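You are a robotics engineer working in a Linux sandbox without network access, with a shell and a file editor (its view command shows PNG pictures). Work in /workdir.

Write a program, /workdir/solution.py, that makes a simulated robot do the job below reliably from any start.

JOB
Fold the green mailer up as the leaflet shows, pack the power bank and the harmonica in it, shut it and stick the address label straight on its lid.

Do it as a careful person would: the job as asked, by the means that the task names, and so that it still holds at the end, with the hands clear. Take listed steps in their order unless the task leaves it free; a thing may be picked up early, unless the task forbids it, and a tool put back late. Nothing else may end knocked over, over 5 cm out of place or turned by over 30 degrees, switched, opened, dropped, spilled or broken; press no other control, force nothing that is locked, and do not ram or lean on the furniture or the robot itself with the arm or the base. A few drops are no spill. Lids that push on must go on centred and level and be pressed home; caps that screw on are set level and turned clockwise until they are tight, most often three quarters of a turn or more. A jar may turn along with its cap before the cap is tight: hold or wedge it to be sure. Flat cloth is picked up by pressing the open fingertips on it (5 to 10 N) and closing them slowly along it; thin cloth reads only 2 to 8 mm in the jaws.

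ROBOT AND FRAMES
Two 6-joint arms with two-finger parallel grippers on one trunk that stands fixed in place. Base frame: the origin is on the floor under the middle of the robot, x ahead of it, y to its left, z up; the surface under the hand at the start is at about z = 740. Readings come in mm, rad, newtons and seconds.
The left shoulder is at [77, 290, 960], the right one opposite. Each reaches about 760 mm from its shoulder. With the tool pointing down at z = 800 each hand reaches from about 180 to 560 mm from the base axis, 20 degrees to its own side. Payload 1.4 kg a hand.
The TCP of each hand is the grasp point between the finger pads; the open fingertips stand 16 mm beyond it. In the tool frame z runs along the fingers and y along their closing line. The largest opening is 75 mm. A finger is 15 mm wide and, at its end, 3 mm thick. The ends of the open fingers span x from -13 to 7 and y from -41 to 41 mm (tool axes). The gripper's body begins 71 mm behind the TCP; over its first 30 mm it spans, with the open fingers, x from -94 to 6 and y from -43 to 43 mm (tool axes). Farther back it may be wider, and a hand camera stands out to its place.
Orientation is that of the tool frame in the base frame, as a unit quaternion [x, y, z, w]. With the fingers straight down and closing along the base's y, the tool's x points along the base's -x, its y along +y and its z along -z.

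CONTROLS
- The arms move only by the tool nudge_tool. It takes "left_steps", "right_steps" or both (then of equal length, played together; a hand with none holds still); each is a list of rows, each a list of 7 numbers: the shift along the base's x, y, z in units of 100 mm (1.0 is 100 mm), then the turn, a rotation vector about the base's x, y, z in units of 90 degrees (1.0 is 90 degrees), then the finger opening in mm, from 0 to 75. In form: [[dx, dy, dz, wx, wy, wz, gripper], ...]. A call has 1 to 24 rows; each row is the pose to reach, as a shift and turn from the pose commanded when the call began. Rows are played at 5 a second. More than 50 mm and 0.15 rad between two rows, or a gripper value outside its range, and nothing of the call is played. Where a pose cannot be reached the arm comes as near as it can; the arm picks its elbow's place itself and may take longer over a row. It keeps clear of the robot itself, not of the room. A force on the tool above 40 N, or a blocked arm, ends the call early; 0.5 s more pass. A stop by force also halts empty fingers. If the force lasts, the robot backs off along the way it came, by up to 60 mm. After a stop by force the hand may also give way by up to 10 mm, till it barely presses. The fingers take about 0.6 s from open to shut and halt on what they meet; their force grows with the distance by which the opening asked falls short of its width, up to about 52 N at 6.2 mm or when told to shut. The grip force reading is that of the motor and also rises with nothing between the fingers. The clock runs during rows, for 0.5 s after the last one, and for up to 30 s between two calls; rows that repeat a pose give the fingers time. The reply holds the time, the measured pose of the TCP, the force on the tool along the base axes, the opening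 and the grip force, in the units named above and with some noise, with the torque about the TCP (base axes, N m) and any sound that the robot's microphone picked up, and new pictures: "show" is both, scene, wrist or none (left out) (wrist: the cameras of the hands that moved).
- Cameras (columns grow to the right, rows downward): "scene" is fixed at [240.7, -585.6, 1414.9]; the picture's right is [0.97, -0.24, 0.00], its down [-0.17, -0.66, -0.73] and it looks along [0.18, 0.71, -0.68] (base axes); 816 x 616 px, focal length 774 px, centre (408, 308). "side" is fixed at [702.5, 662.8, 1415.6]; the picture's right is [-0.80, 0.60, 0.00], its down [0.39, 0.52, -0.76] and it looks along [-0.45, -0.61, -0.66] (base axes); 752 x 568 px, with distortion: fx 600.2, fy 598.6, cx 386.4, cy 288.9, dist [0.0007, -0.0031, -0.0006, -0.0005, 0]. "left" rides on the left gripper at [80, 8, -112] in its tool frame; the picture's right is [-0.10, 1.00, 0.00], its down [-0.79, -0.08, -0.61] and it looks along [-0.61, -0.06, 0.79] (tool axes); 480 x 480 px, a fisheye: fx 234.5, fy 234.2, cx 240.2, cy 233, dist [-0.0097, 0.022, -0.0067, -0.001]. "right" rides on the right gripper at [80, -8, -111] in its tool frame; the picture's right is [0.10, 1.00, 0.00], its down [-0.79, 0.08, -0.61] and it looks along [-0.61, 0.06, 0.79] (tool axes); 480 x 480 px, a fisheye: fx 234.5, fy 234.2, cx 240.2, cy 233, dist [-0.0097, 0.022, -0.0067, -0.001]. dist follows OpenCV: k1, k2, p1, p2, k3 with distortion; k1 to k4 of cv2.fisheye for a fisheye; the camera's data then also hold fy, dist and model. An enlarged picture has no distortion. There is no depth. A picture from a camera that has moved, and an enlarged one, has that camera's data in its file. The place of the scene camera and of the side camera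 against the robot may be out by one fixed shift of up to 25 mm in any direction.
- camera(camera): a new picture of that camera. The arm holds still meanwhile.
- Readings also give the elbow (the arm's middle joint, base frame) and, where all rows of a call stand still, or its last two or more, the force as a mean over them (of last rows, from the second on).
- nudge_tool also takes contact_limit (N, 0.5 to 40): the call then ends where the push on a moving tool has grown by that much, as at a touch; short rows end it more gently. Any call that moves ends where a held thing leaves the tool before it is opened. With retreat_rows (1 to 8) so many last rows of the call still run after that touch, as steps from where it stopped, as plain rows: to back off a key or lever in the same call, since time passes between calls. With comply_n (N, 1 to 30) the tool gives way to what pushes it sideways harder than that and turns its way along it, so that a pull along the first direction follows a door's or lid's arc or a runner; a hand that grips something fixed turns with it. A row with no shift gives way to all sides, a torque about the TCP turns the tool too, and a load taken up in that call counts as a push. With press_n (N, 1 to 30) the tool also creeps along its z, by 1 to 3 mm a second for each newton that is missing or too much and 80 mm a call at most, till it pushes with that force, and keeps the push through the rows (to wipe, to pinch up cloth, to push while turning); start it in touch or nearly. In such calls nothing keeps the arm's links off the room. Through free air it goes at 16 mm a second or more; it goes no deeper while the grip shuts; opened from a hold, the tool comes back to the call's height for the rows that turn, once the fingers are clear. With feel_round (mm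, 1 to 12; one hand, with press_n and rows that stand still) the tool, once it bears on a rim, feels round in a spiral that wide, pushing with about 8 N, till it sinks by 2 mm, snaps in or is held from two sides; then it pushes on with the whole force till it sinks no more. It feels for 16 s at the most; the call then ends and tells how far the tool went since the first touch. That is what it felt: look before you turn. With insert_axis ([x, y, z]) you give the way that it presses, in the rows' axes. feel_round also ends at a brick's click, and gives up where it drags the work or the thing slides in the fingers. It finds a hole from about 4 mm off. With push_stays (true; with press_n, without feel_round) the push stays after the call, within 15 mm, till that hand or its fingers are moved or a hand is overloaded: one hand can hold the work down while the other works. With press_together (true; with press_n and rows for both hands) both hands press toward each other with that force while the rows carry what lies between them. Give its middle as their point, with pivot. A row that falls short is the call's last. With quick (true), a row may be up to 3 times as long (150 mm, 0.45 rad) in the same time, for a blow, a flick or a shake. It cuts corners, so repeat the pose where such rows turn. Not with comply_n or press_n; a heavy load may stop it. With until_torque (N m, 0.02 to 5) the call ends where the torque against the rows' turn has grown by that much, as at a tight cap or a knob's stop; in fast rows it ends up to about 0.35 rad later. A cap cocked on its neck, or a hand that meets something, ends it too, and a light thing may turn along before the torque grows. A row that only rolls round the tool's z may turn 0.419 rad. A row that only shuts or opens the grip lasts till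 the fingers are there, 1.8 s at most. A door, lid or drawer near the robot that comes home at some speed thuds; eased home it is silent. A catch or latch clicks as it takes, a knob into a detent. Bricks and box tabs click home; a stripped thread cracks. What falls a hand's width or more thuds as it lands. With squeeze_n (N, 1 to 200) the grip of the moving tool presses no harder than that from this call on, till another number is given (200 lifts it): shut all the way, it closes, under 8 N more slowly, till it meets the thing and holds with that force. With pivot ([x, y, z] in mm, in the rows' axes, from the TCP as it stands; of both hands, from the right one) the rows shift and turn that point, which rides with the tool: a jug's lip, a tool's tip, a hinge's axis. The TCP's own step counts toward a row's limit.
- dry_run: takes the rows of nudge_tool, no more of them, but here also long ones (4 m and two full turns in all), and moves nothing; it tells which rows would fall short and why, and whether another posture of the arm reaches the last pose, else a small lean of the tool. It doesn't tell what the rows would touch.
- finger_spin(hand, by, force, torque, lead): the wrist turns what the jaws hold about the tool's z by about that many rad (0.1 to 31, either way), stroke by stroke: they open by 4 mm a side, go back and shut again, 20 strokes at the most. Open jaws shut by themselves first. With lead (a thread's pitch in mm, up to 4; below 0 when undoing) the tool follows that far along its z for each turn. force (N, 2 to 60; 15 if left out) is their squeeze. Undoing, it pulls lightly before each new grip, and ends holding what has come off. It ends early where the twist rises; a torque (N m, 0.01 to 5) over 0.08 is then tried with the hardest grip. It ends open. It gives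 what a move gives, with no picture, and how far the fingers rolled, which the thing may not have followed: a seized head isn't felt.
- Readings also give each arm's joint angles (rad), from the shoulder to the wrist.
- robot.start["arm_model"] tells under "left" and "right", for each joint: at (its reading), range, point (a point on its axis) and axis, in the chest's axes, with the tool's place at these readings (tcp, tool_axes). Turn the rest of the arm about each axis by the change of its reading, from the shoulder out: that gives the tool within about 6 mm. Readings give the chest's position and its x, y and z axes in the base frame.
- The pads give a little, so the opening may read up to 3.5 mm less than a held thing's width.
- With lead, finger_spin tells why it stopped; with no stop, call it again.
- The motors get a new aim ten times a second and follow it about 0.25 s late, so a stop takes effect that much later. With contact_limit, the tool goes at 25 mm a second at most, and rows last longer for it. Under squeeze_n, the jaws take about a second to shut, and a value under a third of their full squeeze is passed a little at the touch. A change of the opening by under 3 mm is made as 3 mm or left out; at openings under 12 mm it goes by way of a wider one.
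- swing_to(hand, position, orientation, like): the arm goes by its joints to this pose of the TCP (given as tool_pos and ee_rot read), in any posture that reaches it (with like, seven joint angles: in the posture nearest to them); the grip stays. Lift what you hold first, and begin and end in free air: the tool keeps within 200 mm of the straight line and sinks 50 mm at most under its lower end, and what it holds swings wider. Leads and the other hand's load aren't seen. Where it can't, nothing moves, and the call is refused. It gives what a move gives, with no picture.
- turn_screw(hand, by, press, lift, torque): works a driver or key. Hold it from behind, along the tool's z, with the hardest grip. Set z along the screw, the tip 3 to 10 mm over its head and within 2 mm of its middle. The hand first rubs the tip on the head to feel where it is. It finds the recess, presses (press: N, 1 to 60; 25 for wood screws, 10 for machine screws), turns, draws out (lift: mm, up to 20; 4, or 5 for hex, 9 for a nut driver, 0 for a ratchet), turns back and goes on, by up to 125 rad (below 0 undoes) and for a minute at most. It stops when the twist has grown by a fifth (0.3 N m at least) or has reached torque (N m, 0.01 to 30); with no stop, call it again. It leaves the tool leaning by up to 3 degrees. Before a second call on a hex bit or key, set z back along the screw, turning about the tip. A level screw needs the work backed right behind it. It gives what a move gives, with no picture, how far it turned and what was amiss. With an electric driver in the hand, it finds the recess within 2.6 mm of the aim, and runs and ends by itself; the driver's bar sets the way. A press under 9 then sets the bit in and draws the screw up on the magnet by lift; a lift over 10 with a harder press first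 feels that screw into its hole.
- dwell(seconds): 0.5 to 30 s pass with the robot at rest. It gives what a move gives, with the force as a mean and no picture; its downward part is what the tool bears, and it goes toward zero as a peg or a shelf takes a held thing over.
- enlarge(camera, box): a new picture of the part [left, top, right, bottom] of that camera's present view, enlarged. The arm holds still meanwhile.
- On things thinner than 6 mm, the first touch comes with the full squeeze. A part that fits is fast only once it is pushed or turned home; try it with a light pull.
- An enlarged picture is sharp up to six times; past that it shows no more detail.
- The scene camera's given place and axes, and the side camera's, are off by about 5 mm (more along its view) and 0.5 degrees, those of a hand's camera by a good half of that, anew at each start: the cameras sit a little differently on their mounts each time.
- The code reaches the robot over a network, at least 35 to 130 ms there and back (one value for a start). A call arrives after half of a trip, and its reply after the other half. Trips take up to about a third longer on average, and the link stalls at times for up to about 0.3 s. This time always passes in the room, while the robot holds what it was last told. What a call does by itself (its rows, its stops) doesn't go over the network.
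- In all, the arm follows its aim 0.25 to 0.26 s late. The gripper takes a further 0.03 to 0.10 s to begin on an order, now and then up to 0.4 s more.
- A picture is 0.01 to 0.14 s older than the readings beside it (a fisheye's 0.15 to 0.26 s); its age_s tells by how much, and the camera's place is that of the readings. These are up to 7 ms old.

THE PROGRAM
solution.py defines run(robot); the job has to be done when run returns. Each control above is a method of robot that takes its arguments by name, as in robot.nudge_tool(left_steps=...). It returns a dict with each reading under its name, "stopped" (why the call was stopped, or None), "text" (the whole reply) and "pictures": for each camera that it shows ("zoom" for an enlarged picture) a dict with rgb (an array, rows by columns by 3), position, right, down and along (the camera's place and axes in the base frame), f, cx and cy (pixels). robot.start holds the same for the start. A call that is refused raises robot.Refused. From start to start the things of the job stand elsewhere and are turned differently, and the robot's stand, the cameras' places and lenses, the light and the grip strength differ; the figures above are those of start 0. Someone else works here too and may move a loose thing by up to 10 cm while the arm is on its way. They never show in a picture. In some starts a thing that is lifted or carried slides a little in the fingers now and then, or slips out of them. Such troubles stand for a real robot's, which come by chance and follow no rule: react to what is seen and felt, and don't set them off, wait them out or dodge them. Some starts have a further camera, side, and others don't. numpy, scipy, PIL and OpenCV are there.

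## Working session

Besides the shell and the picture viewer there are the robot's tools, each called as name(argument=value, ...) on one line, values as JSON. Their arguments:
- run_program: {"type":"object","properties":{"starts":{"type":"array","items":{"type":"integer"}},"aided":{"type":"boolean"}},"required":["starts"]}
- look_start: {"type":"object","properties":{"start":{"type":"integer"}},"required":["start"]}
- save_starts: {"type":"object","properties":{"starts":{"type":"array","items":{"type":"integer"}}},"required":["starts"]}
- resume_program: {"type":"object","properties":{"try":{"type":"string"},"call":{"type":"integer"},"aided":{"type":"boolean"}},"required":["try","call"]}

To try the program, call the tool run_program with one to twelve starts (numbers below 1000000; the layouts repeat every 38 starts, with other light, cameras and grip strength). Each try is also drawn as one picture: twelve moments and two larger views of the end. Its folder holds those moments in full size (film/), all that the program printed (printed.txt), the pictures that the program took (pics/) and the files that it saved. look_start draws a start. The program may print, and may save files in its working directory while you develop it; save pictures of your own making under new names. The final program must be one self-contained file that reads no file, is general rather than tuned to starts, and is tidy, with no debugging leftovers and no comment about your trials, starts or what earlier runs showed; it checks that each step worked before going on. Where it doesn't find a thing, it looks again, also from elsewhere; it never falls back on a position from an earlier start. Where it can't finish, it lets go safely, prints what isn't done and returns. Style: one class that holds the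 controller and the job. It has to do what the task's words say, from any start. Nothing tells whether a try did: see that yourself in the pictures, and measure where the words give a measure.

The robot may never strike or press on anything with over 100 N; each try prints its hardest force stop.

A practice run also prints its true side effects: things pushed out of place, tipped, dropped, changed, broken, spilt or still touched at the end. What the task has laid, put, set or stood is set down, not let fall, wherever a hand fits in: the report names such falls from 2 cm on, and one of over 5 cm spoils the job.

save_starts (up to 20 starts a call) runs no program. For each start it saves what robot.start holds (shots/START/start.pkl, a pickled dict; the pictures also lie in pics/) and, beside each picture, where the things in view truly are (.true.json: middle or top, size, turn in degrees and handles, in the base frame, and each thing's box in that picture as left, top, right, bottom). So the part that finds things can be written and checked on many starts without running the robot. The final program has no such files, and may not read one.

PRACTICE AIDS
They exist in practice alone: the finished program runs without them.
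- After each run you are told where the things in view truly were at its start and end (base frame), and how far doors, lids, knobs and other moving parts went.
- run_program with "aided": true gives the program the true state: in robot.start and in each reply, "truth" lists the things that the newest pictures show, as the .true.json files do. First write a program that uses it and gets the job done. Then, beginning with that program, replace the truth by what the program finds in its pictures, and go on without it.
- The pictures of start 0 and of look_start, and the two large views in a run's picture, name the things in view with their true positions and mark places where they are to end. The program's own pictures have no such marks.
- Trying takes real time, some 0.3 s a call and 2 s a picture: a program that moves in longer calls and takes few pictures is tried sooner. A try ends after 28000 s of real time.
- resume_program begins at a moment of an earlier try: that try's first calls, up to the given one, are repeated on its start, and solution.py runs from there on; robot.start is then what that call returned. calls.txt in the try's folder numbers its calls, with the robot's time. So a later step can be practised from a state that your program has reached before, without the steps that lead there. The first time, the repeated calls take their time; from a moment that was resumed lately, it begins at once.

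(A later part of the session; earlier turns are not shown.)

```bash
cd /workdir; sed -n 800,1195p dev/job.py
```

```text
        self.trace("seated", hand)
        self.ease(hand, pose(80))

    def follow(self, hand):
        """Takes the mailer's place from the hand that holds its front wall."""
        box = self.tip(hand) @ inverse(self.front_grip(hand, 89)) @ self.box()
        yaw = np.arctan2(box[1, 0], box[0, 0]) / DEG
        pinch = apply(inverse(self.box()), self.front_grip(hand, 89)[:3, 3])
        self.state[BOX_AT] = [*(self.tip(hand)[:3, 3] - turn(yaw * DEG * UP) @ pinch)[:2], yaw]

    def pack(self, name):
        """Lays a thing in the mailer."""
        x, y, heading, lean = PACKING[name]
        self.put_aside(name, drawn([laid(rectangle(-130, 130, -90, 110), self.state[BOX_AT])]))
        hand, _ = self.fetch(name, [lean])
        pose = self.grasp([*laid(np.array([x, y]), self.state[BOX_AT]), self.state[58] - 90 - SIDE[hand] * (heading + 90)], lean, TABLE + CARD + 1)

        def beside(out, front, up):
            return frame(self.toward(hand, [out - SIDE[hand] * x if out else 0, -front, up])) @ pose

        self.move(hand, frame(UP * 30) @ self.goal[hand], beside(200, 25, 80), step=20, free=False)
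        if self.holds(hand, name):
            self.move(hand, beside(130, 25, 80), beside(0, 20, 75), beside(0, 0, 68), step=20, free=False)
        if self.holds(hand, name):
            self.settle(hand, 2)
            if self.lay(hand, name, pose):
                self.places[name] = np.r_[pose[:2, 3], np.arctan2(pose[1, 0], pose[0, 0]) / DEG]
            self.move(hand, beside(0, 10, 75), step=12, rest=0)
        self.move(hand, beside(150, 30, 100))
        self.ready(hand)
        self.carried.pop(hand, None)
        if not self.packed(name):
            self.search(name)

    def packed(self, name):
        return inside(laid(rectangle(-90, 90, -55, 55), self.state[BOX_AT]), self.places[name][:2])

    def fold_tuck(self, hand):
        """Turns the tuck flap over between the fingers while the lid leans back to make room for the wrist."""
        def pose(lid, tuck):
            return self.riding("tuck", self.at(hand, (55, 58.9, 204), 0, 25, 0), {"lid": 0, "tuck": 0}, {"lid": lid, "tuck": tuck})

        start = pose(self.fold("lid"), self.fold("tuck"))
        lean = max(22 - self.fold("lid") - self.fold("tuck"), 0)
        if not self.take(hand, frame(start[:3, 3], turn(self.box()[:3, 0] * lean * DEG) @ start[:3, :3]), 60):
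            return self.drop(hand)
        way = [(self.fold("lid"), self.fold("tuck") + lean, 0), (-5, 50, 2), (-22, 88, 4.5), (-40, 116, 6), (-52, 130, 6),
               (-15, 85, 0), (10, 64, -1), (0, 62, 0)]
        for a, b in zip(way, way[1:]):
            rows = [(pose(lid, tuck), 0, self.folded({"lid": lid})["lid"][:3, 1:3] @ [-1.5, -push])
                    for lid, tuck, push in np.linspace(a, b, 6)[1:]]
            self.play({hand: rows}, False, rest=0)
            self.trace("tuck", hand, b)
        self.drop(hand)
        self.state[FOLD_AT["lid"]] = 0
        self.creased("tuck", 116)
        self.trace("tuck free", hand)

    def fold_wing(self, hand):
        """Rolls a wing onto the lid with one finger while the other backs the lid, and pinches the crease."""
        name = f"{hand} wing"

        def row(angle, back=0.0):
            frames = self.folded({name: angle})
            off, *attitude = between(angle, [(0, 5, 0, 50, 0), (70, 4, 0, 56, 0), (100, 2, 0, 60, 0), (150, 1.5, 0, 64, 0)])
            x, y, z = self.local(hand, apply(frames[name], [np.interp(angle, [60, 120], [129, 124]) * SIDE[hand], 161, -off]))
            lid = self.local(hand, apply(frames["lid"], [0, 160, -1.5]))[1]
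            opening = np.clip(lid + np.interp(angle, [95, 125], [8, 0]) - y, 0, 64)
            way = frames[name][:3, 2] if angle < 100 else self.toward(hand, [-1, 0, 0])
            return self.at(hand, (x, y + opening / 2, z), *attitude) @ frame([0, 0, -back]), opening, way, 0

        first = self.fold(name) - 20
        self.move(hand, row(first, 60)[0], opening=0)
        self.move(hand, row(first)[0], step=12, rest=0)
        push, behind = self.drive(hand, row, np.r_[np.arange(first + 5, 40, 4), np.arange(42, 162, 7)], 2.5, 6)
        self.trace("wing rolled", hand)
        self.play({hand: [(row(168)[0], 9, None)] * 4}, False)
        self.trace("wing pinched", hand, self.reply[f"{hand}_opening"])
        self.release(hand, row, np.arange(150, 85, -9), 0)
        self.move(hand, row(87, 60)[0], step=15, free=False)
        self.creased(name, 170)
        self.trace("wing free", hand)

    def tuck_row(self, hand, lid, tuck, out, off=3.0):
        """The row for shut fingers on the tuck flap's outside, the given way out from its crease."""
        frames = self.folded({"lid": lid, "tuck": tuck})
        point = self.local(hand, apply(frames["tuck"], [12 * SIDE[hand], 231.2 + out, -off]))
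        return self.at(hand, point, 0, 30, -26), 0, frames["tuck"][:3, 2], 0

    def crease_lid(self, hand):
        """Draws the lid down by the tuck flap, which stays outside, and lets it spring back."""
        def row(lid, off=3.0):
            pose, _, way, _ = self.tuck_row(hand, lid, rest + 2, np.interp(lid, [20, 60], [24, 14]), off)
            return pose, 0, way, -UP * np.interp(lid, [15, 35], [2.5, 1])

        rest, first = self.fold("tuck"), self.fold("lid")
        self.move(hand, self.at(hand, (150, 10, 205), 0, 30, -26), row(first, 35)[0], opening=0, rest=0)
        self.move(hand, row(first, 10)[0], step=8)
        push, behind = self.drive(hand, row, np.linspace(first, 66, 16), 1.0, 4)
        self.trace("lid drawn", hand, push, behind)
        self.creased("lid", 68)
        self.release(hand, row, np.linspace(62, 24, 7), push)
        self.move(hand, row(24, 25)[0], self.at(hand, (150, -20, 205), 0, 30, -26), free=False)
        self.trace("lid free", hand)

    def shut(self, hand):
        """One hand steers the tuck flap in while the other bears on the lid near its hinge, then presses the lid home."""
        other, tuck_row = OTHER[hand], functools.partial(self.tuck_row, hand)

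        def on_lid(key, angle, x, out, attitude, off=2.5):
            point = apply(self.folded({"lid": angle})["lid"], [x * SIDE[key], 116.7 + out, -off])
            return self.at(key, self.local(key, point), *attitude)

        def bearing(angle, force, off=2.5):
            return on_lid(other, angle, 5, 21, (-90, 36, 0), off), 0, self.toward(other, [0, -min(0.3 * force, 3), -force])

        def pressing(angle, off=2.5):
            return on_lid(hand, angle, 20, 100, (0, 30, -12), off), 0, -UP, 0

        rest, first = self.fold("tuck"), self.fold("lid")
        self.move(hand, self.at(hand, (150, -40, 205), 0, 30, -26), tuck_row(first, rest, 38, 35)[0], opening=0, rest=0)
        self.move(hand, tuck_row(first, rest, 38, 12)[0], step=8)
        self.settle(hand, 1.5)
        push, behind = self.drive(hand, lambda lid: tuck_row(lid, rest + 4, 38), np.linspace(first - 3, 50, 8), 1.0, 4)
        self.trace("lid drawn", hand, push, behind)
        self.state[FOLD_AT["lid"]] = 50
        self.move(other, self.at(other, (150, 50, 130), -90, 36, 0), bearing(50, 0, 30)[0], opening=0, rest=0)
        self.move(other, bearing(50, 0, 10)[0], step=8)
        self.settle(other, 1.5)
        self.play({other: [bearing(50, 1, 6)] + [bearing(50, force) for force in (2, 4, 7)]}, False)
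        self.trace("lid held", other)
        push, behind = self.drive(hand, lambda angle: tuck_row(50, angle, 38), np.linspace(rest + 8, 116, 12), push, 7)
        self.trace("tuck in", hand, push, behind)
        for lids in ((53, 56, 59), (62, 64, 66, 67)):
            rows = [tuck_row(lid, 116 - 0.4 * (lid - 50), 38) for lid in lids]
            self.play({hand: [(pose, 0, way * push - 1.5 * UP) for pose, _, way, _ in rows],
                       other: [bearing(lid, 7 + 0.3 * (lid - 50)) for lid in lids]}, False, rest=0)
            self.trace("both", hand, lids[-1])
        self.play({other: [bearing(70, force) for force in (13, 15)]}, False)
        self.load[other] = 15
        here = self.goal[hand] = self.tip(hand)
        self.move(hand, frame(self.toward(hand, [0, -20, 4])) @ here, frame(self.toward(hand, [0, -20, 65])) @ here,
                  pressing(66, 15)[0], step=10, free=False, rest=0)
        self.trace("tuck left", hand)
        self.load[hand], behind = self.drive(hand, pressing, np.arange(68, 93, 3), 3, 16)
        self.trace("lid down", hand, self.load[hand], behind)
        self.state[FOLD_AT["lid"]] = self.state[FOLD_AT["tuck"]] = 90
        self.let_go(other, 50)
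        self.trace("lid down", hand)
        self.let_go(hand, 50)
        self.trace("lid free", hand)

    def label_pinch(self, label, slope, flip, y=-27.0, z=0.0):
        """The pose of fingers that come down on a label's near end at a slope, one above it and one below."""
        level = np.array([[1, 0, 0], [0, 0, 1], [0, -1, 0.0]]) @ turn(np.pi * flip * UP)
        return label @ frame([0, y, z], turn([-slope * DEG, 0, 0]) @ level)

    def label_grip(self, hand):
        """The easiest way to take the label: the fingers' slope, and which of them is on top."""
        label, feeder = placed(self.places["label"], THINGS["label"][3]), self.obstacles.pop("feeder")

        def ease(slope, flip):
            pinch = self.label_pinch(label, slope, flip)
            poses = pinch @ frame([0, 0, -40]), pinch, frame(label[:3, :3] @ [0, 29, 62]) @ pinch
            return min(12, *(self.ease_of(hand, pose, 38) for pose in poses)) - abs(slope - 50) / 3 - 7 * flip

        best = max(((slope, flip) for slope in (38, 44, 50, 56, 62, 70) for flip in (0, 1)), key=lambda grip: ease(*grip))
        self.obstacles["feeder"] = feeder
        return best

    def turn_for_label(self, hand, flip):
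        """Slides the shut mailer, if need be, to where the hand can lay the label on it."""
        def ease(place):
            lid = placed(place, TABLE + 58.6) @ frame([20, 0, 0])
            return min(self.ease_of(hand, self.label_pinch(lid, 50, flip, y, z), 12) for y, z in ((0, 90), (-24, 16)))

        room = distance_from(self.behind | drawn([self.footprint("label")]))
        for _ in range(3):
            here = self.state[BOX_AT].copy()
            if ease(here) > 3:
                return
            places = sorted((here + [x, y, yaw] for x in (0, 30) for y in (-80, -40, 0, 40) for yaw in range(-20, 41, 5)),
                            key=lambda place: np.linalg.norm((place - here) * [1, 1, 3]))
            goal = next((place for place in places if on_map(room, laid(rectangle(-105, 105, -60, 60), place)).min() > 90
                         and ease(place) > 11), None)
            if goal is None:
                return
            self.slide(np.linspace(here, goal, 16), {key: np.array([SIDE[key] * 80.0, 5]) for key in HANDS}, 58.6, 11)
            for key in HANDS:
                self.move(key, frame(UP * 40) @ self.goal[key])
            self.see()

    def take_label(self, hand, slope, flip):
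        """Pinches the label's free end and peels the label off its feeder."""
        def label():
            return placed(self.places["label"], THINGS["label"][3])

        over = self.upright(hand, apply(label(), [0, 15, 95]))
        self.move(hand, frame(UP * 20) @ over, over, opening=60, rest=2)
        if self.sight(hand, "label") is None:
            self.search("label")
        feeder = self.obstacles.pop("feeder")
        try:
            self.move(hand, frame(UP * 25) @ self.label_pinch(label(), slope, flip, z=1) @ frame([0, 0, -60]), opening=38, rest=2)
            self.sight(hand, "label")
            pinch = self.label_pinch(label(), slope, flip, z=1)
            self.move(hand, pinch @ frame([0, 0, -30]), step=12)
            self.settle(hand)
            self.move(hand, pinch @ frame([0, 0, 1]), step=8)
            self.settle(hand)
            self.trace("at label", hand)
            self.play({hand: [(pinch @ frame([0, 0, z]), opening, None)
                              for z, opening in ((1, 30), (1, 24), (0, 16), (-2, 8), (-3, 0), (-3, 0), (-3, 0))]}, False)
            self.trace("label pinched", hand, self.reply[f"{hand}_opening"])
            self.move(hand, frame(label()[:3, :3] @ [0, 29, 62]) @ pinch @ frame([0, 0, -3]), step=4, free=False)
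            self.move(hand, frame(UP * 35) @ self.goal[hand], free=False)
            self.trace("label peeled", hand, self.reply[f"{hand}_opening"])
        finally:
            self.obstacles["feeder"] = feeder

    def stick_label(self, hand):
        slope, flip = self.label_grip(hand)
        self.trace("label grip", None, slope, flip)
        self.turn_for_label(hand, flip)
        self.take_label(hand, slope, flip)
        self.lay_label(hand, 50, flip)
        self.labelled = True

    def lay_label(self, hand, slope, flip):
        """Sets the label's far end on the lid, lays it down toward the fingers and lets the other hand press it on."""
        other, place = OTHER[hand], self.box() @ frame([20, 0, 58.6])

        def pose(middle, far, over=0.0):
            angles = np.array([slope, middle, far]) * DEG
            return self.label_pinch(place, slope, flip, 42 - np.cos(angles) @ [16, 28, 28], over + np.sin(angles) @ [16, 28, 28])

        self.move(hand, pose(slope + 4, slope + 5, 40), pose(slope + 4, slope + 5, 8), step=15, free=False)
        self.settle(hand)
        self.move(hand, pose(slope + 4, slope + 5), pose(0.7 * slope, 0.5 * slope), pose(0.4 * slope, 0), pose(8, 0), step=3, free=False)
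        self.trace("label down", hand)
        self.hold(other, (-20, 26), (0, 32, 10), 7, over=40, height=58.6)
        self.trace("label held", other)
        self.move(hand, self.goal[hand], opening=12, rest=2, free=False)
        self.trace("label open", hand)
        self.move(hand, frame(self.toward(hand, [0, -35, 6])) @ self.goal[hand], self.goal[hand] @ frame([0, 0, -80]), step=4, free=False)
        self.trace("label left", hand)
        self.move(hand, frame(self.toward(hand, [170, 0, 30])) @ self.goal[hand])
        self.ease(other, frame(UP * 15) @ self.tip(other))
        for x, y in ((0, 0), (0, -28), (-18, -30), (18, -30), (18, 0), (18, 30), (-18, 30), (-18, 0)):
            self.press(other, self.at(other, (-20 + x, y, 58.6), 0, 32, 0), 7)
            self.trace("pressed", other)
            self.ease(other, frame(UP * 12) @ self.tip(other))
        self.let_go(other, 50)

    # ---- the job

    def see(self):
        """Looks at the mailer with each free hand, and again from farther off if that doesn't explain the pictures."""
        hands, expected = [hand for hand in HANDS if hand != self.holder[0]], self.state.copy()
        for vantage in (self.ready, self.park, self.ready):
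            for hand in hands:
                vantage(hand)
            self.share = self.fit_mailer([self.look(hand) for hand in hands], self.seen)
            if self.share > 0.5:
                self.seen = self.state.copy()
                return
            self.state = expected.copy()
        raise Unfinished("the mailer is lost from sight")

    def steady(self, hand=None, how=None):
        """Has a hand pin the mailer down or hold its front wall, or neither."""
        before = self.holder
        if (hand, how) == before and not (how == "front" and self.reply[f"{hand}_opening"] < 1):
            return
        self.holder = None, None
        if before[1] == "front":
            self.drop(before[0])
        elif before[0]:
            self.let_go(before[0], 85)
        if before[0]:
            self.see()
        if how == "front":
            self.take_front(hand)
        elif hand:
            self.hold(hand, *PINS[how], 20, over=80)
        self.holder = hand, how
        if hand:
            self.see()

    def put_back(self, hand):
        """Returns the thing in the hand, if any, to where it was taken."""
        if hand in self.carried:
            name, pose = self.carried.pop(hand)
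            rise = self.goal[hand][2, 3] - pose[2, 3] + 40 * self.boxed
            self.move(hand, frame(UP * 40 * self.boxed) @ self.goal[hand], frame(UP * rise) @ pose, step=15, free=False)
            self.lay(hand, name, pose)

    def back_off(self):
        """Lets go and takes both hands away."""
        self.holder = None, None
        for hand in HANDS:
            for action in (self.put_back, self.drop, lambda hand: self.move(hand, frame(UP * 40) @ self.goal[hand]), self.park):
                with contextlib.suppress(Unfinished):
                    action(hand)

    def attempt(self, what, done, action, *arguments, holder=(None, None)):
        """Does a step, and does it again if a look shows that it didn't work."""
        for _ in range(3):
            if done():
                break
            self.trace("STEP", None, what)
            try:
                self.steady(*holder)
                action(*arguments)
            except Unfinished as trouble:
                self.trace("TROUBLE", None, str(trouble))
                self.back_off()
            self.see()
        if not done():
            raise Unfinished(f"could not {what}")

    def beyond(self, name, angle):
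        return lambda: self.fold(name) > angle

    def fold_walls(self):
        hand = self.first
        self.see()
        self.attempt("lift the back wall", self.beyond("back", 8), self.start_back, hand, holder=(OTHER[hand], "middle"))
        self.attempt("raise the back wall", self.beyond("back", 30), self.sweep_back, hand, 97, holder=(OTHER[hand], "middle"))
        self.attempt("raise the front wall", self.beyond("front", 35), self.start_front, "right", self.sites["walls"])
        self.attempt("crease the front wall", self.beyond("front", 76), self.crease_front, "right", holder=("left", "base"))
        self.attempt("crease the back wall", self.beyond("back", 70), self.sweep_back, "right", 162, 5, holder=("left", "flap"))
        for hand in HANDS[::-1]:
            self.fold_ears(hand)

    def fold_ears(self, hand):
        for wall in ("back", "front"):
            self.attempt(f"turn the {hand} {wall} ear in", self.beyond(f"{hand} {wall} ear", 70), self.crease_ear, hand, wall,
                         holder=(OTHER[hand], "front"))

    def fold_sides(self):
        for hand in HANDS:
            holder = OTHER[hand], "front"
            self.steady(*holder)
            self.fold_ears(hand)
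            self.attempt(f"flatten the {hand} wing", lambda: self.fold(f"{hand} wing") < 6, self.straighten_wing, hand, holder=holder)
            self.attempt(f"raise the {hand} side", self.beyond(f"{hand} outer", 14), self.start_side, hand, holder=holder)
            self.attempt("set the back wall upright", self.beyond("back", 80), self.raise_back, hand, holder=holder)
            self.attempt(f"latch the {hand} side", lambda: self.rolled(hand) and self.latched[hand] > 1, self.roll_side, hand, holder=holder)
        if np.linalg.norm((self.sites["lid"] - self.state[BOX_AT]) * [1, 1, 5]) > 40:
            self.carry(self.sites["lid"], 8)
            self.set_down("left")
            self.follow("left")
        self.steady()
        self.boxed = True

    def pack_things(self):
        for name in ITEMS:
            self.attempt(f"pack the {name}", lambda: self.packed(name), self.pack, name)

    def close_lid(self):
        for hand in HANDS:
            self.attempt(f"fold the {hand} wing", self.beyond(f"{hand} wing", 76), self.fold_wing, hand, holder=(OTHER[hand], "front"))
        self.attempt("fold the tuck flap", self.beyond("tuck", 48), self.fold_tuck, "right", holder=("left", "front"))
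        self.attempt("crease the lid", self.beyond("lid", 20), self.crease_lid, "right")
        self.attempt("shut the lid", self.beyond("lid", 85), self.shut, "right")

    def label_lid(self):
        self.labelled = False
        self.attempt("stick the label on", lambda: self.labelled, self.stick_label, "right")

    def find_room(self):
        for tries_left in (2, 1, 0):
            try:
                self.survey()
                self.plan()
                self.bring()
                return self.calibrate()
            except Unfinished as trouble:
                self.trace("TROUBLE", None, str(trouble))
                if not tries_left:
                    raise
                self.back_off()

    def run(self):
        stages = [("placing the flat mailer", self.find_room), ("folding its front and back", self.fold_walls),
                  ("folding its sides", self.fold_sides), ("packing", self.pack_things), ("shutting the lid", self.close_lid),
                  ("labelling", self.label_lid)]
        for k, (_, stage) in enumerate(stages):
            try:
                stage()
            except Unfinished as trouble:
                self.back_off()
                print(f"Stopped: {trouble}. Not done: {', '.join(name for name, _ in stages[k:])}.")
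                return
        print("The mailer is folded, packed, shut and labelled.")
```

```bash
cd /workdir; sed -n 1,440p dev/core.py
```

```text
"""Folds the green mailer, packs it, shuts it and labels it."""
import functools
import re

import cv2
import numpy as np
from scipy.ndimage import map_coordinates
from scipy.spatial.transform import Rotation

TUNE = dict(bias=-0.2, drop=8, red=1.6, tan=3, prior=15, still=30)
HANDS = ("left", "right")
OTHER = {"left": "right", "right": "left"}
SIDE = {"left": -1, "right": 1}
DEG = np.pi / 180
UP = np.array([0.0, 0.0, 1.0])
TABLE = 740.0
CARD = 3.0
JOINTS = [0, 1, 3, 4, 5, 6]
TIP = np.array([1.0, 0.0, 16.0])

CELL = 4.0
GRID = np.dstack(np.meshgrid(np.arange(-60, 1000, CELL), np.arange(-880, 800, CELL), indexing="ij"))
WIDEST = 62 * DEG

# Half length, half width, and the heights of foot and top.
THINGS = {"power bank": (44, 23, TABLE, TABLE + 18), "harmonica": (46, 13, TABLE, TABLE + 18),
          "label": (28, 42, TABLE + 75, TABLE + 75)}
ITEMS = ("power bank", "harmonica")

# An arm's errors: joint zeros, backlash, sag, shift and turn of its foot, shift and turn of its camera.
ARM_MEAN = np.r_[0, 0, 0.7, 0, 0, 0, 0.15, 0.1, 0.03, 0.15, 0.13, 0.18, 0.05, -0.27, 0.85, 0.35,
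                 0, 0, -1.5, 0, -0.75, 0, np.zeros(6)]
ARM_SPREAD = np.r_[0.6, 1, 1, 3.5, 2, 2.5, [0.04] * 6, 0.04, 0.08, 0.25, 0.25,
                   14, 8, 5, 0.7, 0.6, 0.3, 3, 3, 3, 0.25, 0.25, 0.25]
FRICTION = np.array([0.33, 1.35, 0.9, 1.15, 1.05, 0.88]) * DEG
STIFFNESS = np.array([80.0, 80.0, 80.0, 10.0, 10.0, 10.0]) * 1000


def mirrored(points):
    return [(-x, y) for x, y in points[::-1]]


def blank_panels():
    """The flat blank: name -> (parent, point on the hinge, hinge axis, outline, numbers of the cut edges)."""
    notch = [(5, -108.7), (8.7, -112.5), (10, -117.8), (99.9, -117.8), (99.9, -58.9)]
    tuck = [(88, 231.2), (88, 266), (84.3, 275.7), (78, 282.6), (67, 286.3)]
    panels = {
        "base": (None, (0, 0), (1, 0), [(103.3, -58.9), (103.3, 58.9), (-103.3, 58.9), (-103.3, -58.9)], []),
        "front": ("base", (0, -58.9), (-1, 0), mirrored(notch) + [(0, -107.5)] + notch, [1, 8]),
        "back": ("base", (0, 58.9), (1, 0), [(99.9, 58.9), (99.9, 116.7), (-99.9, 116.7), (-99.9, 58.9)], []),
        "lid": ("back", (0, 116.7), (1, 0), [(92.1, 116.7), (92.1, 231.2), (-92.1, 231.2), (-92.1, 116.7)], []),
        "tuck": ("lid", (0, 231.2), (1, 0), tuck + mirrored(tuck), range(9)),
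    }
    ear = [(99.9, 62.7), (153, 62.7), (156.2, 66), (156.2, 99.7), (132, 113.6), (99.9, 116.1)]
    wing = [(92.1, 120), (101, 122.7), (112.6, 129.8), (123.2, 140), (133.4, 154.2), (142.1, 170.5),
            (142.1, 209.8), (92.1, 227.8)]
    sides = {
        "front ear": ("front", 99.9, [(x, -y) for x, y in ear[::-1]], range(5)),
        "back ear": ("back", 99.9, ear, range(5)),
        "outer": ("base", 103.3, [(103.3, -61), (161.2, -61), (161.2, 61), (103.3, 61)], [0, 2]),
        "top": ("outer", 161.2, [(161.2, -57.3), (168.1, -57), (168.1, 57), (161.2, 57.3)], []),
        "inner": ("top", 168.1, [(168.1, -57), (226.1, -53.7), (226.1, 53.7), (168.1, 57)], range(3)),
        "wing": ("lid", 92.1, wing, range(7)),
    }
    for side, sign in (("right", 1), ("left", -1)):
        for name, (parent, x, outline, cut) in sides.items():
            parent = f"{side} {parent}" if parent in sides else parent
            if sign < 0:
                outline, cut = mirrored(outline), [len(outline) - 2 - k for k in cut]
            panels[f"{side} {name}"] = (parent, (sign * x, 0), (0, -sign), outline, cut)
    return {name: (parent, np.array([*point, 0.0]), np.array([*axis, 0.0]), np.array(outline, float), list(cut))
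            for name, (parent, point, axis, outline, cut) in panels.items()}


def prism(outline, cut):
    """The planes (normal, offset) that bound a panel, and which of them are cut edges."""
    sides = np.roll(outline, -1, 0) - outline
    planes = np.c_[sides[:, 1], -sides[:, 0], np.zeros(len(sides))]
    planes = np.c_[planes, (planes[:, :2] * outline).sum(1)]
    outer = (planes[:, :2] @ outline.T).max(1) < planes[:, 3] + 1e-6
    return (np.vstack([planes[outer], (0, 0, 1, CARD / 2), (0, 0, -1, CARD / 2)]),
            np.r_[np.isin(np.arange(len(sides)), cut)[outer], False, False])


def branch(name):
    """A panel and all that hang on it."""
    return [name] + [below for child, panel in PANELS.items() if panel[0] == name for below in branch(child)]


PANELS = blank_panels()
PRISMS = {name: prism(*panel[3:]) for name, panel in PANELS.items()}
NAMES = list(PANELS)
BLANK = [panel[3] for panel in PANELS.values()]
ARM_AT = {"left": slice(0, 28), "right": slice(28, 56)}
BOX_AT = slice(56, 59)
FOLD_AT = {name: 58 + k for k, name in enumerate(NAMES) if k}
STATES = 58 + len(NAMES)


class Unfinished(Exception):
    """A step that could not be done."""


def unit(v):
    v = np.asarray(v, float)
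    return v / np.maximum(np.linalg.norm(v, axis=-1, keepdims=True), 1e-12)


def skew(v):
    return np.array([[0, -v[2], v[1]], [v[2], 0, -v[0]], [-v[1], v[0], 0]])


def turn(vector):
    angle = np.sqrt(np.dot(vector, vector))
    if angle < 1e-12:
        return np.eye(3)
    k = skew(np.asarray(vector) / angle)
    return np.eye(3) + np.sin(angle) * k + (1 - np.cos(angle)) * k @ k


def turn_of(matrix):
    return cv2.Rodrigues(np.ascontiguousarray(matrix))[0].ravel()


def frame(position=(0, 0, 0), axes=np.eye(3)):
    t = np.eye(4)
    t[:3, :3], t[:3, 3] = axes, position
    return t


def hinge(point, vector):
    r = turn(vector)
    return frame(point - r @ point, r)


def inverse(t):
    return frame(-t[:3, :3].T @ t[:3, 3], t[:3, :3].T)


def apply(t, points):
    return np.asarray(points, float) @ t[:3, :3].T + t[:3, 3]


def blend(a, b, share):
    """The pose that lies the given share of the way from a to b."""
    return frame(a[:3, 3] + share * (b[:3, 3] - a[:3, 3]), turn(share * turn_of(b[:3, :3] @ a[:3, :3].T)) @ a[:3, :3])


def hold_at(point, heading, lean_x=0.0, lean_y=0.0):
    """A fingertip pose: the camera side faces the heading, and the wrist leans toward +x and +y (degrees)."""
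    c, s = np.cos(heading * DEG), np.sin(heading * DEG)
    down = np.array([[c, s, 0], [s, -c, 0], [0, 0, -1.0]])
    return frame(point, turn(np.array([-lean_y, lean_x, 0]) * DEG) @ down)


def project(lens, local):
    """Pixels (centres at whole numbers) of points given in the camera's axes."""
    x, y, z = local[..., 0], local[..., 1], local[..., 2]
    if lens.get("model") == "fisheye":
        radius = np.hypot(x, y) + 1e-9
        angle = np.arctan2(radius, z)
        scale = angle * np.polyval([*lens["dist"][::-1], 1], angle ** 2) / radius
    else:
        scale = 1 / np.maximum(z, 1e-3)
    return np.stack([lens["cx"] + lens["f"] * scale * x, lens["cy"] + lens.get("fy", lens["f"]) * scale * y], -1) - 0.5


def disc(radius):
    return cv2.getStructuringElement(cv2.MORPH_ELLIPSE, (2 * radius + 1, 2 * radius + 1))


def rectangle(left, right, near, far):
    return np.array([(left, near), (right, near), (right, far), (left, far)], float)


def laid(outline, place):
    """An outline, turned and shifted to a place (x, y, degrees), or to each of many."""
    place = np.asarray(place, float)
    points = (outline[..., 0] + 1j * outline[..., 1]) * np.exp(1j * DEG * place[..., 2:]) + place[..., :1] + 1j * place[..., 1:2]
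    return np.stack([points.real, points.imag], -1).reshape(place.shape[:-1] + outline.shape)


def on_map(cells, points):
    return map_coordinates(cells, np.moveaxis((points - GRID[0, 0]) / CELL, -1, 0), order=1, mode="nearest")


def shortfall(value, least, scale):
    """A cost that grows with how far a value falls short of the least that will do."""
    return (np.maximum(least - value, 0) / scale) ** 2


def drawn(outlines, origin=GRID[0, 0], shape=GRID.shape[:2]):
    """The cells of the map that some outlines cover."""
    cells = np.zeros(shape, np.uint8)
    for outline in outlines:
        cv2.fillPoly(cells, [np.round((outline - origin)[:, ::-1] / CELL).astype(np.int32)], 1)
    return cells


def distance_from(cells):
    return cv2.distanceTransform(np.uint8(cells == 0), cv2.DIST_L2, 5) * CELL


def best_place(layers, yaws, allowed=True):
    """The score and place at which a pattern fits best. Each layer is (map, outlines it fills, outlines left out)."""
    best, radius = (-1, None), int(max(np.linalg.norm(np.vstack(layer[1]), axis=1).max() for layer in layers) / CELL) + 2
    for yaw in yaws:
        scores = []
        for evidence, *outlines in layers:
            filled, left_out = (drawn([laid(outline, (0, 0, yaw)) for outline in part], -radius * CELL, (2 * radius + 1,) * 2)
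                                for part in outlines)
            pattern = np.float32(filled > left_out)
            scores.append(cv2.filter2D(np.float32(evidence), -1, pattern / pattern.sum(), borderType=cv2.BORDER_CONSTANT))
        score = np.where(allowed, (np.mean(scores, 0) + np.min(scores, 0)) / 2, -1)
        if score.max() > best[0]:
            best = score.max(), np.r_[GRID[np.unravel_index(score.argmax(), score.shape)], yaw]
    return best


def placed(place, height=TABLE):
    return frame([*place[:2], height], turn(place[2] * DEG * UP))


def sample(image, pixels):
    return map_coordinates(image, [pixels[..., 1], pixels[..., 0]], order=1, mode="constant", cval=np.nan)


def inside(outline, points):
    a, b = outline, np.roll(outline, -1, 0)
    x, y = points[..., 0, None], points[..., 1, None]
    rise = np.where(b[:, 1] == a[:, 1], 1e-9, b[:, 1] - a[:, 1])
    crossed = ((a[:, 1] > y) != (b[:, 1] > y)) & (x < a[:, 0] + (y - a[:, 1]) * (b[:, 0] - a[:, 0]) / rise)
    return crossed.sum(-1) % 2 == 1


@functools.lru_cache(maxsize=None)
def hand_balls(opening):
    """Balls (x, y, z, radius) that cover a gripper, its wrist and its camera, in the fingertips' frame."""
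    balls = []
    for depth in (2, 7, 13, 20, 28, 36, 45, 54, 62):
        back = np.interp(depth, [0, 7, 29, 50, 63, 70], [-6, -12, -32, -52, -72, -95])
        half = np.interp(depth, [0, 6, 26, 70], [2.5, 3, 7, 27]) / 2
        for x in np.linspace(back + half, 6 - half, int((6 - back) / max(2 * half, 8)) + 2):
            balls += [(x, side * (opening / 2 + half), -depth, half) for side in (-1, 1)]
    wide = max(46, opening / 2 + 27) - 10
    balls += [(x, y, -depth, 10) for x in np.linspace(-85, -4, 6) for y in np.linspace(-wide, wide, 7) for depth in (81, 95)]
    balls += [(-45, 0, -depth, 31) for depth in (125, 150, 175)]
    balls += [(x, 0, -136, 8) for x in range(-5, 75, 13)] + [(85, 0, -136, 23)]
    return np.array(balls)


def block_gaps(block, balls):
    """How far each ball is from a block (pose, half sizes), and the direction away from it."""
    pose, half = block
    local = apply(inverse(pose), balls[:, :3])
    over = abs(local) - half
    outside = np.maximum(over, 0) + 1e-6 * (over == over.max(1, keepdims=True))
    gaps = np.linalg.norm(outside, axis=1) + np.minimum(over.max(1), 0) - balls[:, 3]
    return gaps, unit(outside * np.sign(local)) @ pose[:3, :3].T


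def panel_gaps(frames, name, balls):
    """How far each ball is from a panel."""
    local, a = apply(inverse(frames[name]), balls[:, :3]), PANELS[name][3]
    side = np.roll(a, -1, 0) - a
    offset = local[:, None, :2] - a
    share = np.clip((offset * side).sum(2) / (side ** 2).sum(1), 0, 1)
    beside = np.linalg.norm(offset - share[..., None] * side, axis=2).min(1) * ~inside(a, local[:, :2])
    return np.hypot(beside, np.maximum(abs(local[:, 2]) - CARD / 2, 0)) - balls[:, 3]


def cast(frames, names, eye, rays, behind=None):
    """For rays (3 x n) from an eye: one over the distance to the nearest of some panels, and whether a cut edge is hit."""
    nearest, edge = (np.zeros(rays.shape[1], np.float32), np.zeros(rays.shape[1], bool)) if behind is None else map(np.copy, behind)
    for name in names:
        planes, cut = PRISMS[name]
        normals = planes[:, :3] @ frames[name][:3, :3].T
        gaps = planes[:, 3] + normals @ (frames[name][:3, 3] - eye)
        crossings = np.float32(normals / gaps[:, None]) @ rays
        entry = crossings[gaps < 0].min(0, initial=1)
        hit = np.nonzero(entry > np.maximum(crossings[gaps > 0].max(0), nearest))[0]
        nearest[hit] = entry[hit]
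        edge[hit] = (crossings[cut & (gaps < 0)][:, hit] == entry[hit]).any(0)
    return nearest, edge


def rays_through(lens, pixels):
    """The directions (camera axes) in which pixels of a fisheye look."""
    flat = (pixels + 0.5 - [lens["cx"], lens["cy"]]) / [lens["f"], lens["fy"]]
    radius, angles = np.linalg.norm(flat, axis=-1), np.linspace(0, 1.6, 200)
    angle = np.interp(radius, angles * np.polyval([*lens["dist"][::-1], 1], angles ** 2), angles)
    return np.c_[unit(flat) * np.sin(angle)[:, None], np.cos(angle)]


class MailerJob:
    """The controller of both arms, the estimate of arms and mailer, and the steps of the job."""

    def __init__(self, robot):
        self.robot = robot
        self.reply = robot.start
        self.model, self.joints, self.command, self.aim, self.way = {}, {}, {}, {}, {}
        self.lag, self.lag_spread, self.grip, self.goal, self.mount = {}, {}, {}, {}, {}
        self.obstacles, self.clicks = {}, 0
        chest = np.array(robot.start["chest position"])
        for hand in HANDS:
            m = robot.start["arm_model"][hand]
            axes = Rotation.from_matrix(np.array(m["tool_axes"]).T).as_matrix()
            self.model[hand] = dict(at=np.array(m["at"])[JOINTS], range=np.array(m["range"])[JOINTS],
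                                    point=np.array(m["point"])[JOINTS] + chest, axis=unit(m["axis"])[JOINTS],
                                    tool=frame(np.array(m["tcp"]) + chest, axes))
            self.way[hand] = np.zeros(6)
            self.lag[hand] = np.stack([np.zeros(6), FRICTION], 1)
            self.lag_spread[hand] = np.array([np.diag([0.3 * f, 0.3 * f]) ** 2 for f in FRICTION])
            self.grip[hand] = robot.start[f"{hand}_opening"]
        self.state = np.r_[ARM_MEAN, ARM_MEAN, np.zeros(STATES - 56)]
        self.spread = np.diag(np.r_[ARM_SPREAD, ARM_SPREAD, 30, 30, 8, np.full(STATES - 59, 0.05)] ** 2)
        self.note(robot.start)
        for hand in HANDS:
            self.command[hand], self.aim[hand] = self.read_tool(hand), self.joints[hand]
            self.goal[hand] = self.tip(hand)

    def trace(self, *what):
        pass

    # ---- the arms

    def chain(self, hand, q):
        """The tool's pose at these joint angles, and each joint's point and axis."""
        m, t = self.model[hand], np.eye(4)
        points, axes = np.empty((6, 3)), np.empty((6, 3))
        for j in range(6):
            points[j], axes[j] = apply(t, m["point"][j]), t[:3, :3] @ m["axis"][j]
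            t = t @ hinge(m["point"][j], m["axis"][j] * (q[j] - m["at"][j]))
        return t @ m["tool"], points, axes

    def solve(self, hand, tip, seed, limits):
        """Joint angles within limits for a fingertip pose, its place before its lean, and how far they miss it."""
        q = np.clip(seed, *limits.T)
        weight = np.array([1, 1, 1, 35, 35, 35.0])
        for _ in range(50):
            t, points, axes = self.chain(hand, q)
            place = apply(t, TIP)
            error = np.r_[tip[:3, 3] - place, turn_of(tip[:3, :3] @ t[:3, :3].T)] * weight
            jacobian = np.vstack([np.cross(axes, place - points).T, axes.T]) * weight[:, None]
            for _ in range(2):
                step = np.linalg.solve(jacobian.T @ jacobian + 9 * np.eye(6), jacobian.T @ error)
                stuck = ((q <= limits[:, 0]) & (step < 0)) | ((q >= limits[:, 1]) & (step > 0))
                if not stuck.any():
                    break
                jacobian[:, stuck] = 0
            if abs(step).max() < 1e-4:
                break
            q = np.clip(q + step * min(1, 0.3 / abs(step).max()), *limits.T)
        return q, np.linalg.norm(error)

    def weight_torques(self, hand, q):
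        tool, points, axes = self.chain(hand, q)
        places = np.array([(points[1] + points[2]) / 2, (points[2] + points[3]) / 2, points[4],
                           apply(tool, [-44, 0, -120])])
        weights = np.outer([1.2, 1.0, 0.7, 0.7], -9.81 * UP)
        return np.array([np.cross(places[j:] - points[j + 1], weights[j:]).sum(0) @ axes[j + 1]
                         for j in range(4)]) / 1000

    def joint_errors(self, hand, q, way, state):
        c = state[ARM_AT[hand]]
        return (c[:6] - c[6:12] * way + np.r_[0, c[12:16] * self.weight_torques(hand, q), 0]) * DEG

    def foot(self, hand, state):
        c = state[ARM_AT[hand]]
        return frame(c[16:19]) @ hinge(self.model[hand]["point"][0], c[19:22] * DEG)

    def correction(self, hand, q, way, state):
        """What takes a pose as read to where it truly is."""
        true = self.chain(hand, q + self.joint_errors(hand, q, way, state))[0]
        return self.foot(hand, state) @ true @ inverse(self.chain(hand, q)[0])

    def read_tool(self, hand):
        return frame(self.reply[f"{hand}_tool_pos"], Rotation.from_quat(self.reply[f"{hand}_ee_rot"]).as_matrix())

    def tip(self, hand):
        """The true pose of the fingertips' end."""
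        fix = self.correction(hand, self.joints[hand], self.way[hand], self.state)
        return fix @ self.read_tool(hand) @ frame(TIP)

    def motors_for(self, hand, tip, seed):
        """The joint readings at which the fingertips truly have this pose, and by how much they miss it."""
        errors = self.joint_errors(hand, seed, 0, self.state)
        limits = self.model[hand]["range"] + errors[:, None] + [0.05, -0.05]
        target = inverse(self.foot(hand, self.state)) @ tip
        q, miss = self.solve(hand, target, seed + errors, limits)
        if miss > 5:
            q, miss = min((q, miss), self.solve(hand, target, np.r_[q[0], 0.3, 1.9, 0, 1.57, 0], limits), key=lambda found: found[1])
        return q - self.joint_errors(hand, q - errors, 0, self.state), miss

    def arm_balls(self, hand, q, opening):
        """Balls that cover the hand and the forearm at these joint readings."""
        tool, points, _ = self.chain(hand, q + self.joint_errors(hand, q, 0, self.state))
        foot, balls = self.foot(hand, self.state), hand_balls(round(opening)).copy()
        balls[:, :3] = apply(foot @ tool @ frame(TIP), balls[:, :3])
        links = [points[4] + s * (points[3] - points[4]) for s in (0, 0.5)]
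        links += [points[3] + s * (points[2] - points[3]) for s in np.linspace(0, 1, 7)]
        return np.vstack([balls, np.c_[apply(foot, links), np.full(len(links), 45.0)]])

    def blocks(self, hand):
        """What a hand has to keep clear of, each with its margin: the robot's own platform and the things seen."""
        return [(self.foot(hand, self.state) @ frame([-40, 0, 700]), np.array([214, 900, 206.0])), *self.obstacles.values()]

    def leaned_clear(self, hand, pose, opening):
        """The pose, leaned about the fingertips as far as it takes to clear the blocks."""
        shape = hand_balls(round(opening))
        shape, blocks = shape[shape[:, 2] < -40], self.blocks(hand)
        for _ in range(16):
            balls = np.c_[apply(pose, shape[:, :3]), shape[:, 3]]
            gaps, away = min((block_gaps(block, balls) for block in blocks), key=lambda result: result[0].min())
            k = gaps.argmin()
            if gaps[k] > -0.5:
                return pose
            lever = np.cross(balls[k, :3] - pose[:3, 3], away[k])
            pose = frame(pose[:3, 3], turn(unit(lever) * min(-gaps[k] / np.linalg.norm(lever), 1.5 * DEG)) @ pose[:3, :3])
        if gaps[k] < -6:
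            raise Unfinished(f"the {hand} hand has no room at {np.round(pose[:3, 3])}")
        return pose

    def call(self, control, **arguments):
        try:
            return self.note(getattr(self.robot, control)(**arguments))
        except self.robot.Refused as refusal:
            raise Unfinished(f"the robot refused a move ({refusal})") from None

    def note(self, reply):
        if "left_tool_pos" in reply:
            self.reply = reply
            for line in reply.get("text", "").split("\n"):
                if line.startswith("heard"):
                    self.clicks += line.count("click")
                    self.trace("SOUND", None, line[7:60])
            for hand in HANDS:
                self.joints[hand] = np.array(reply[f"{hand}_joint angles"])[JOINTS]
        return reply
```

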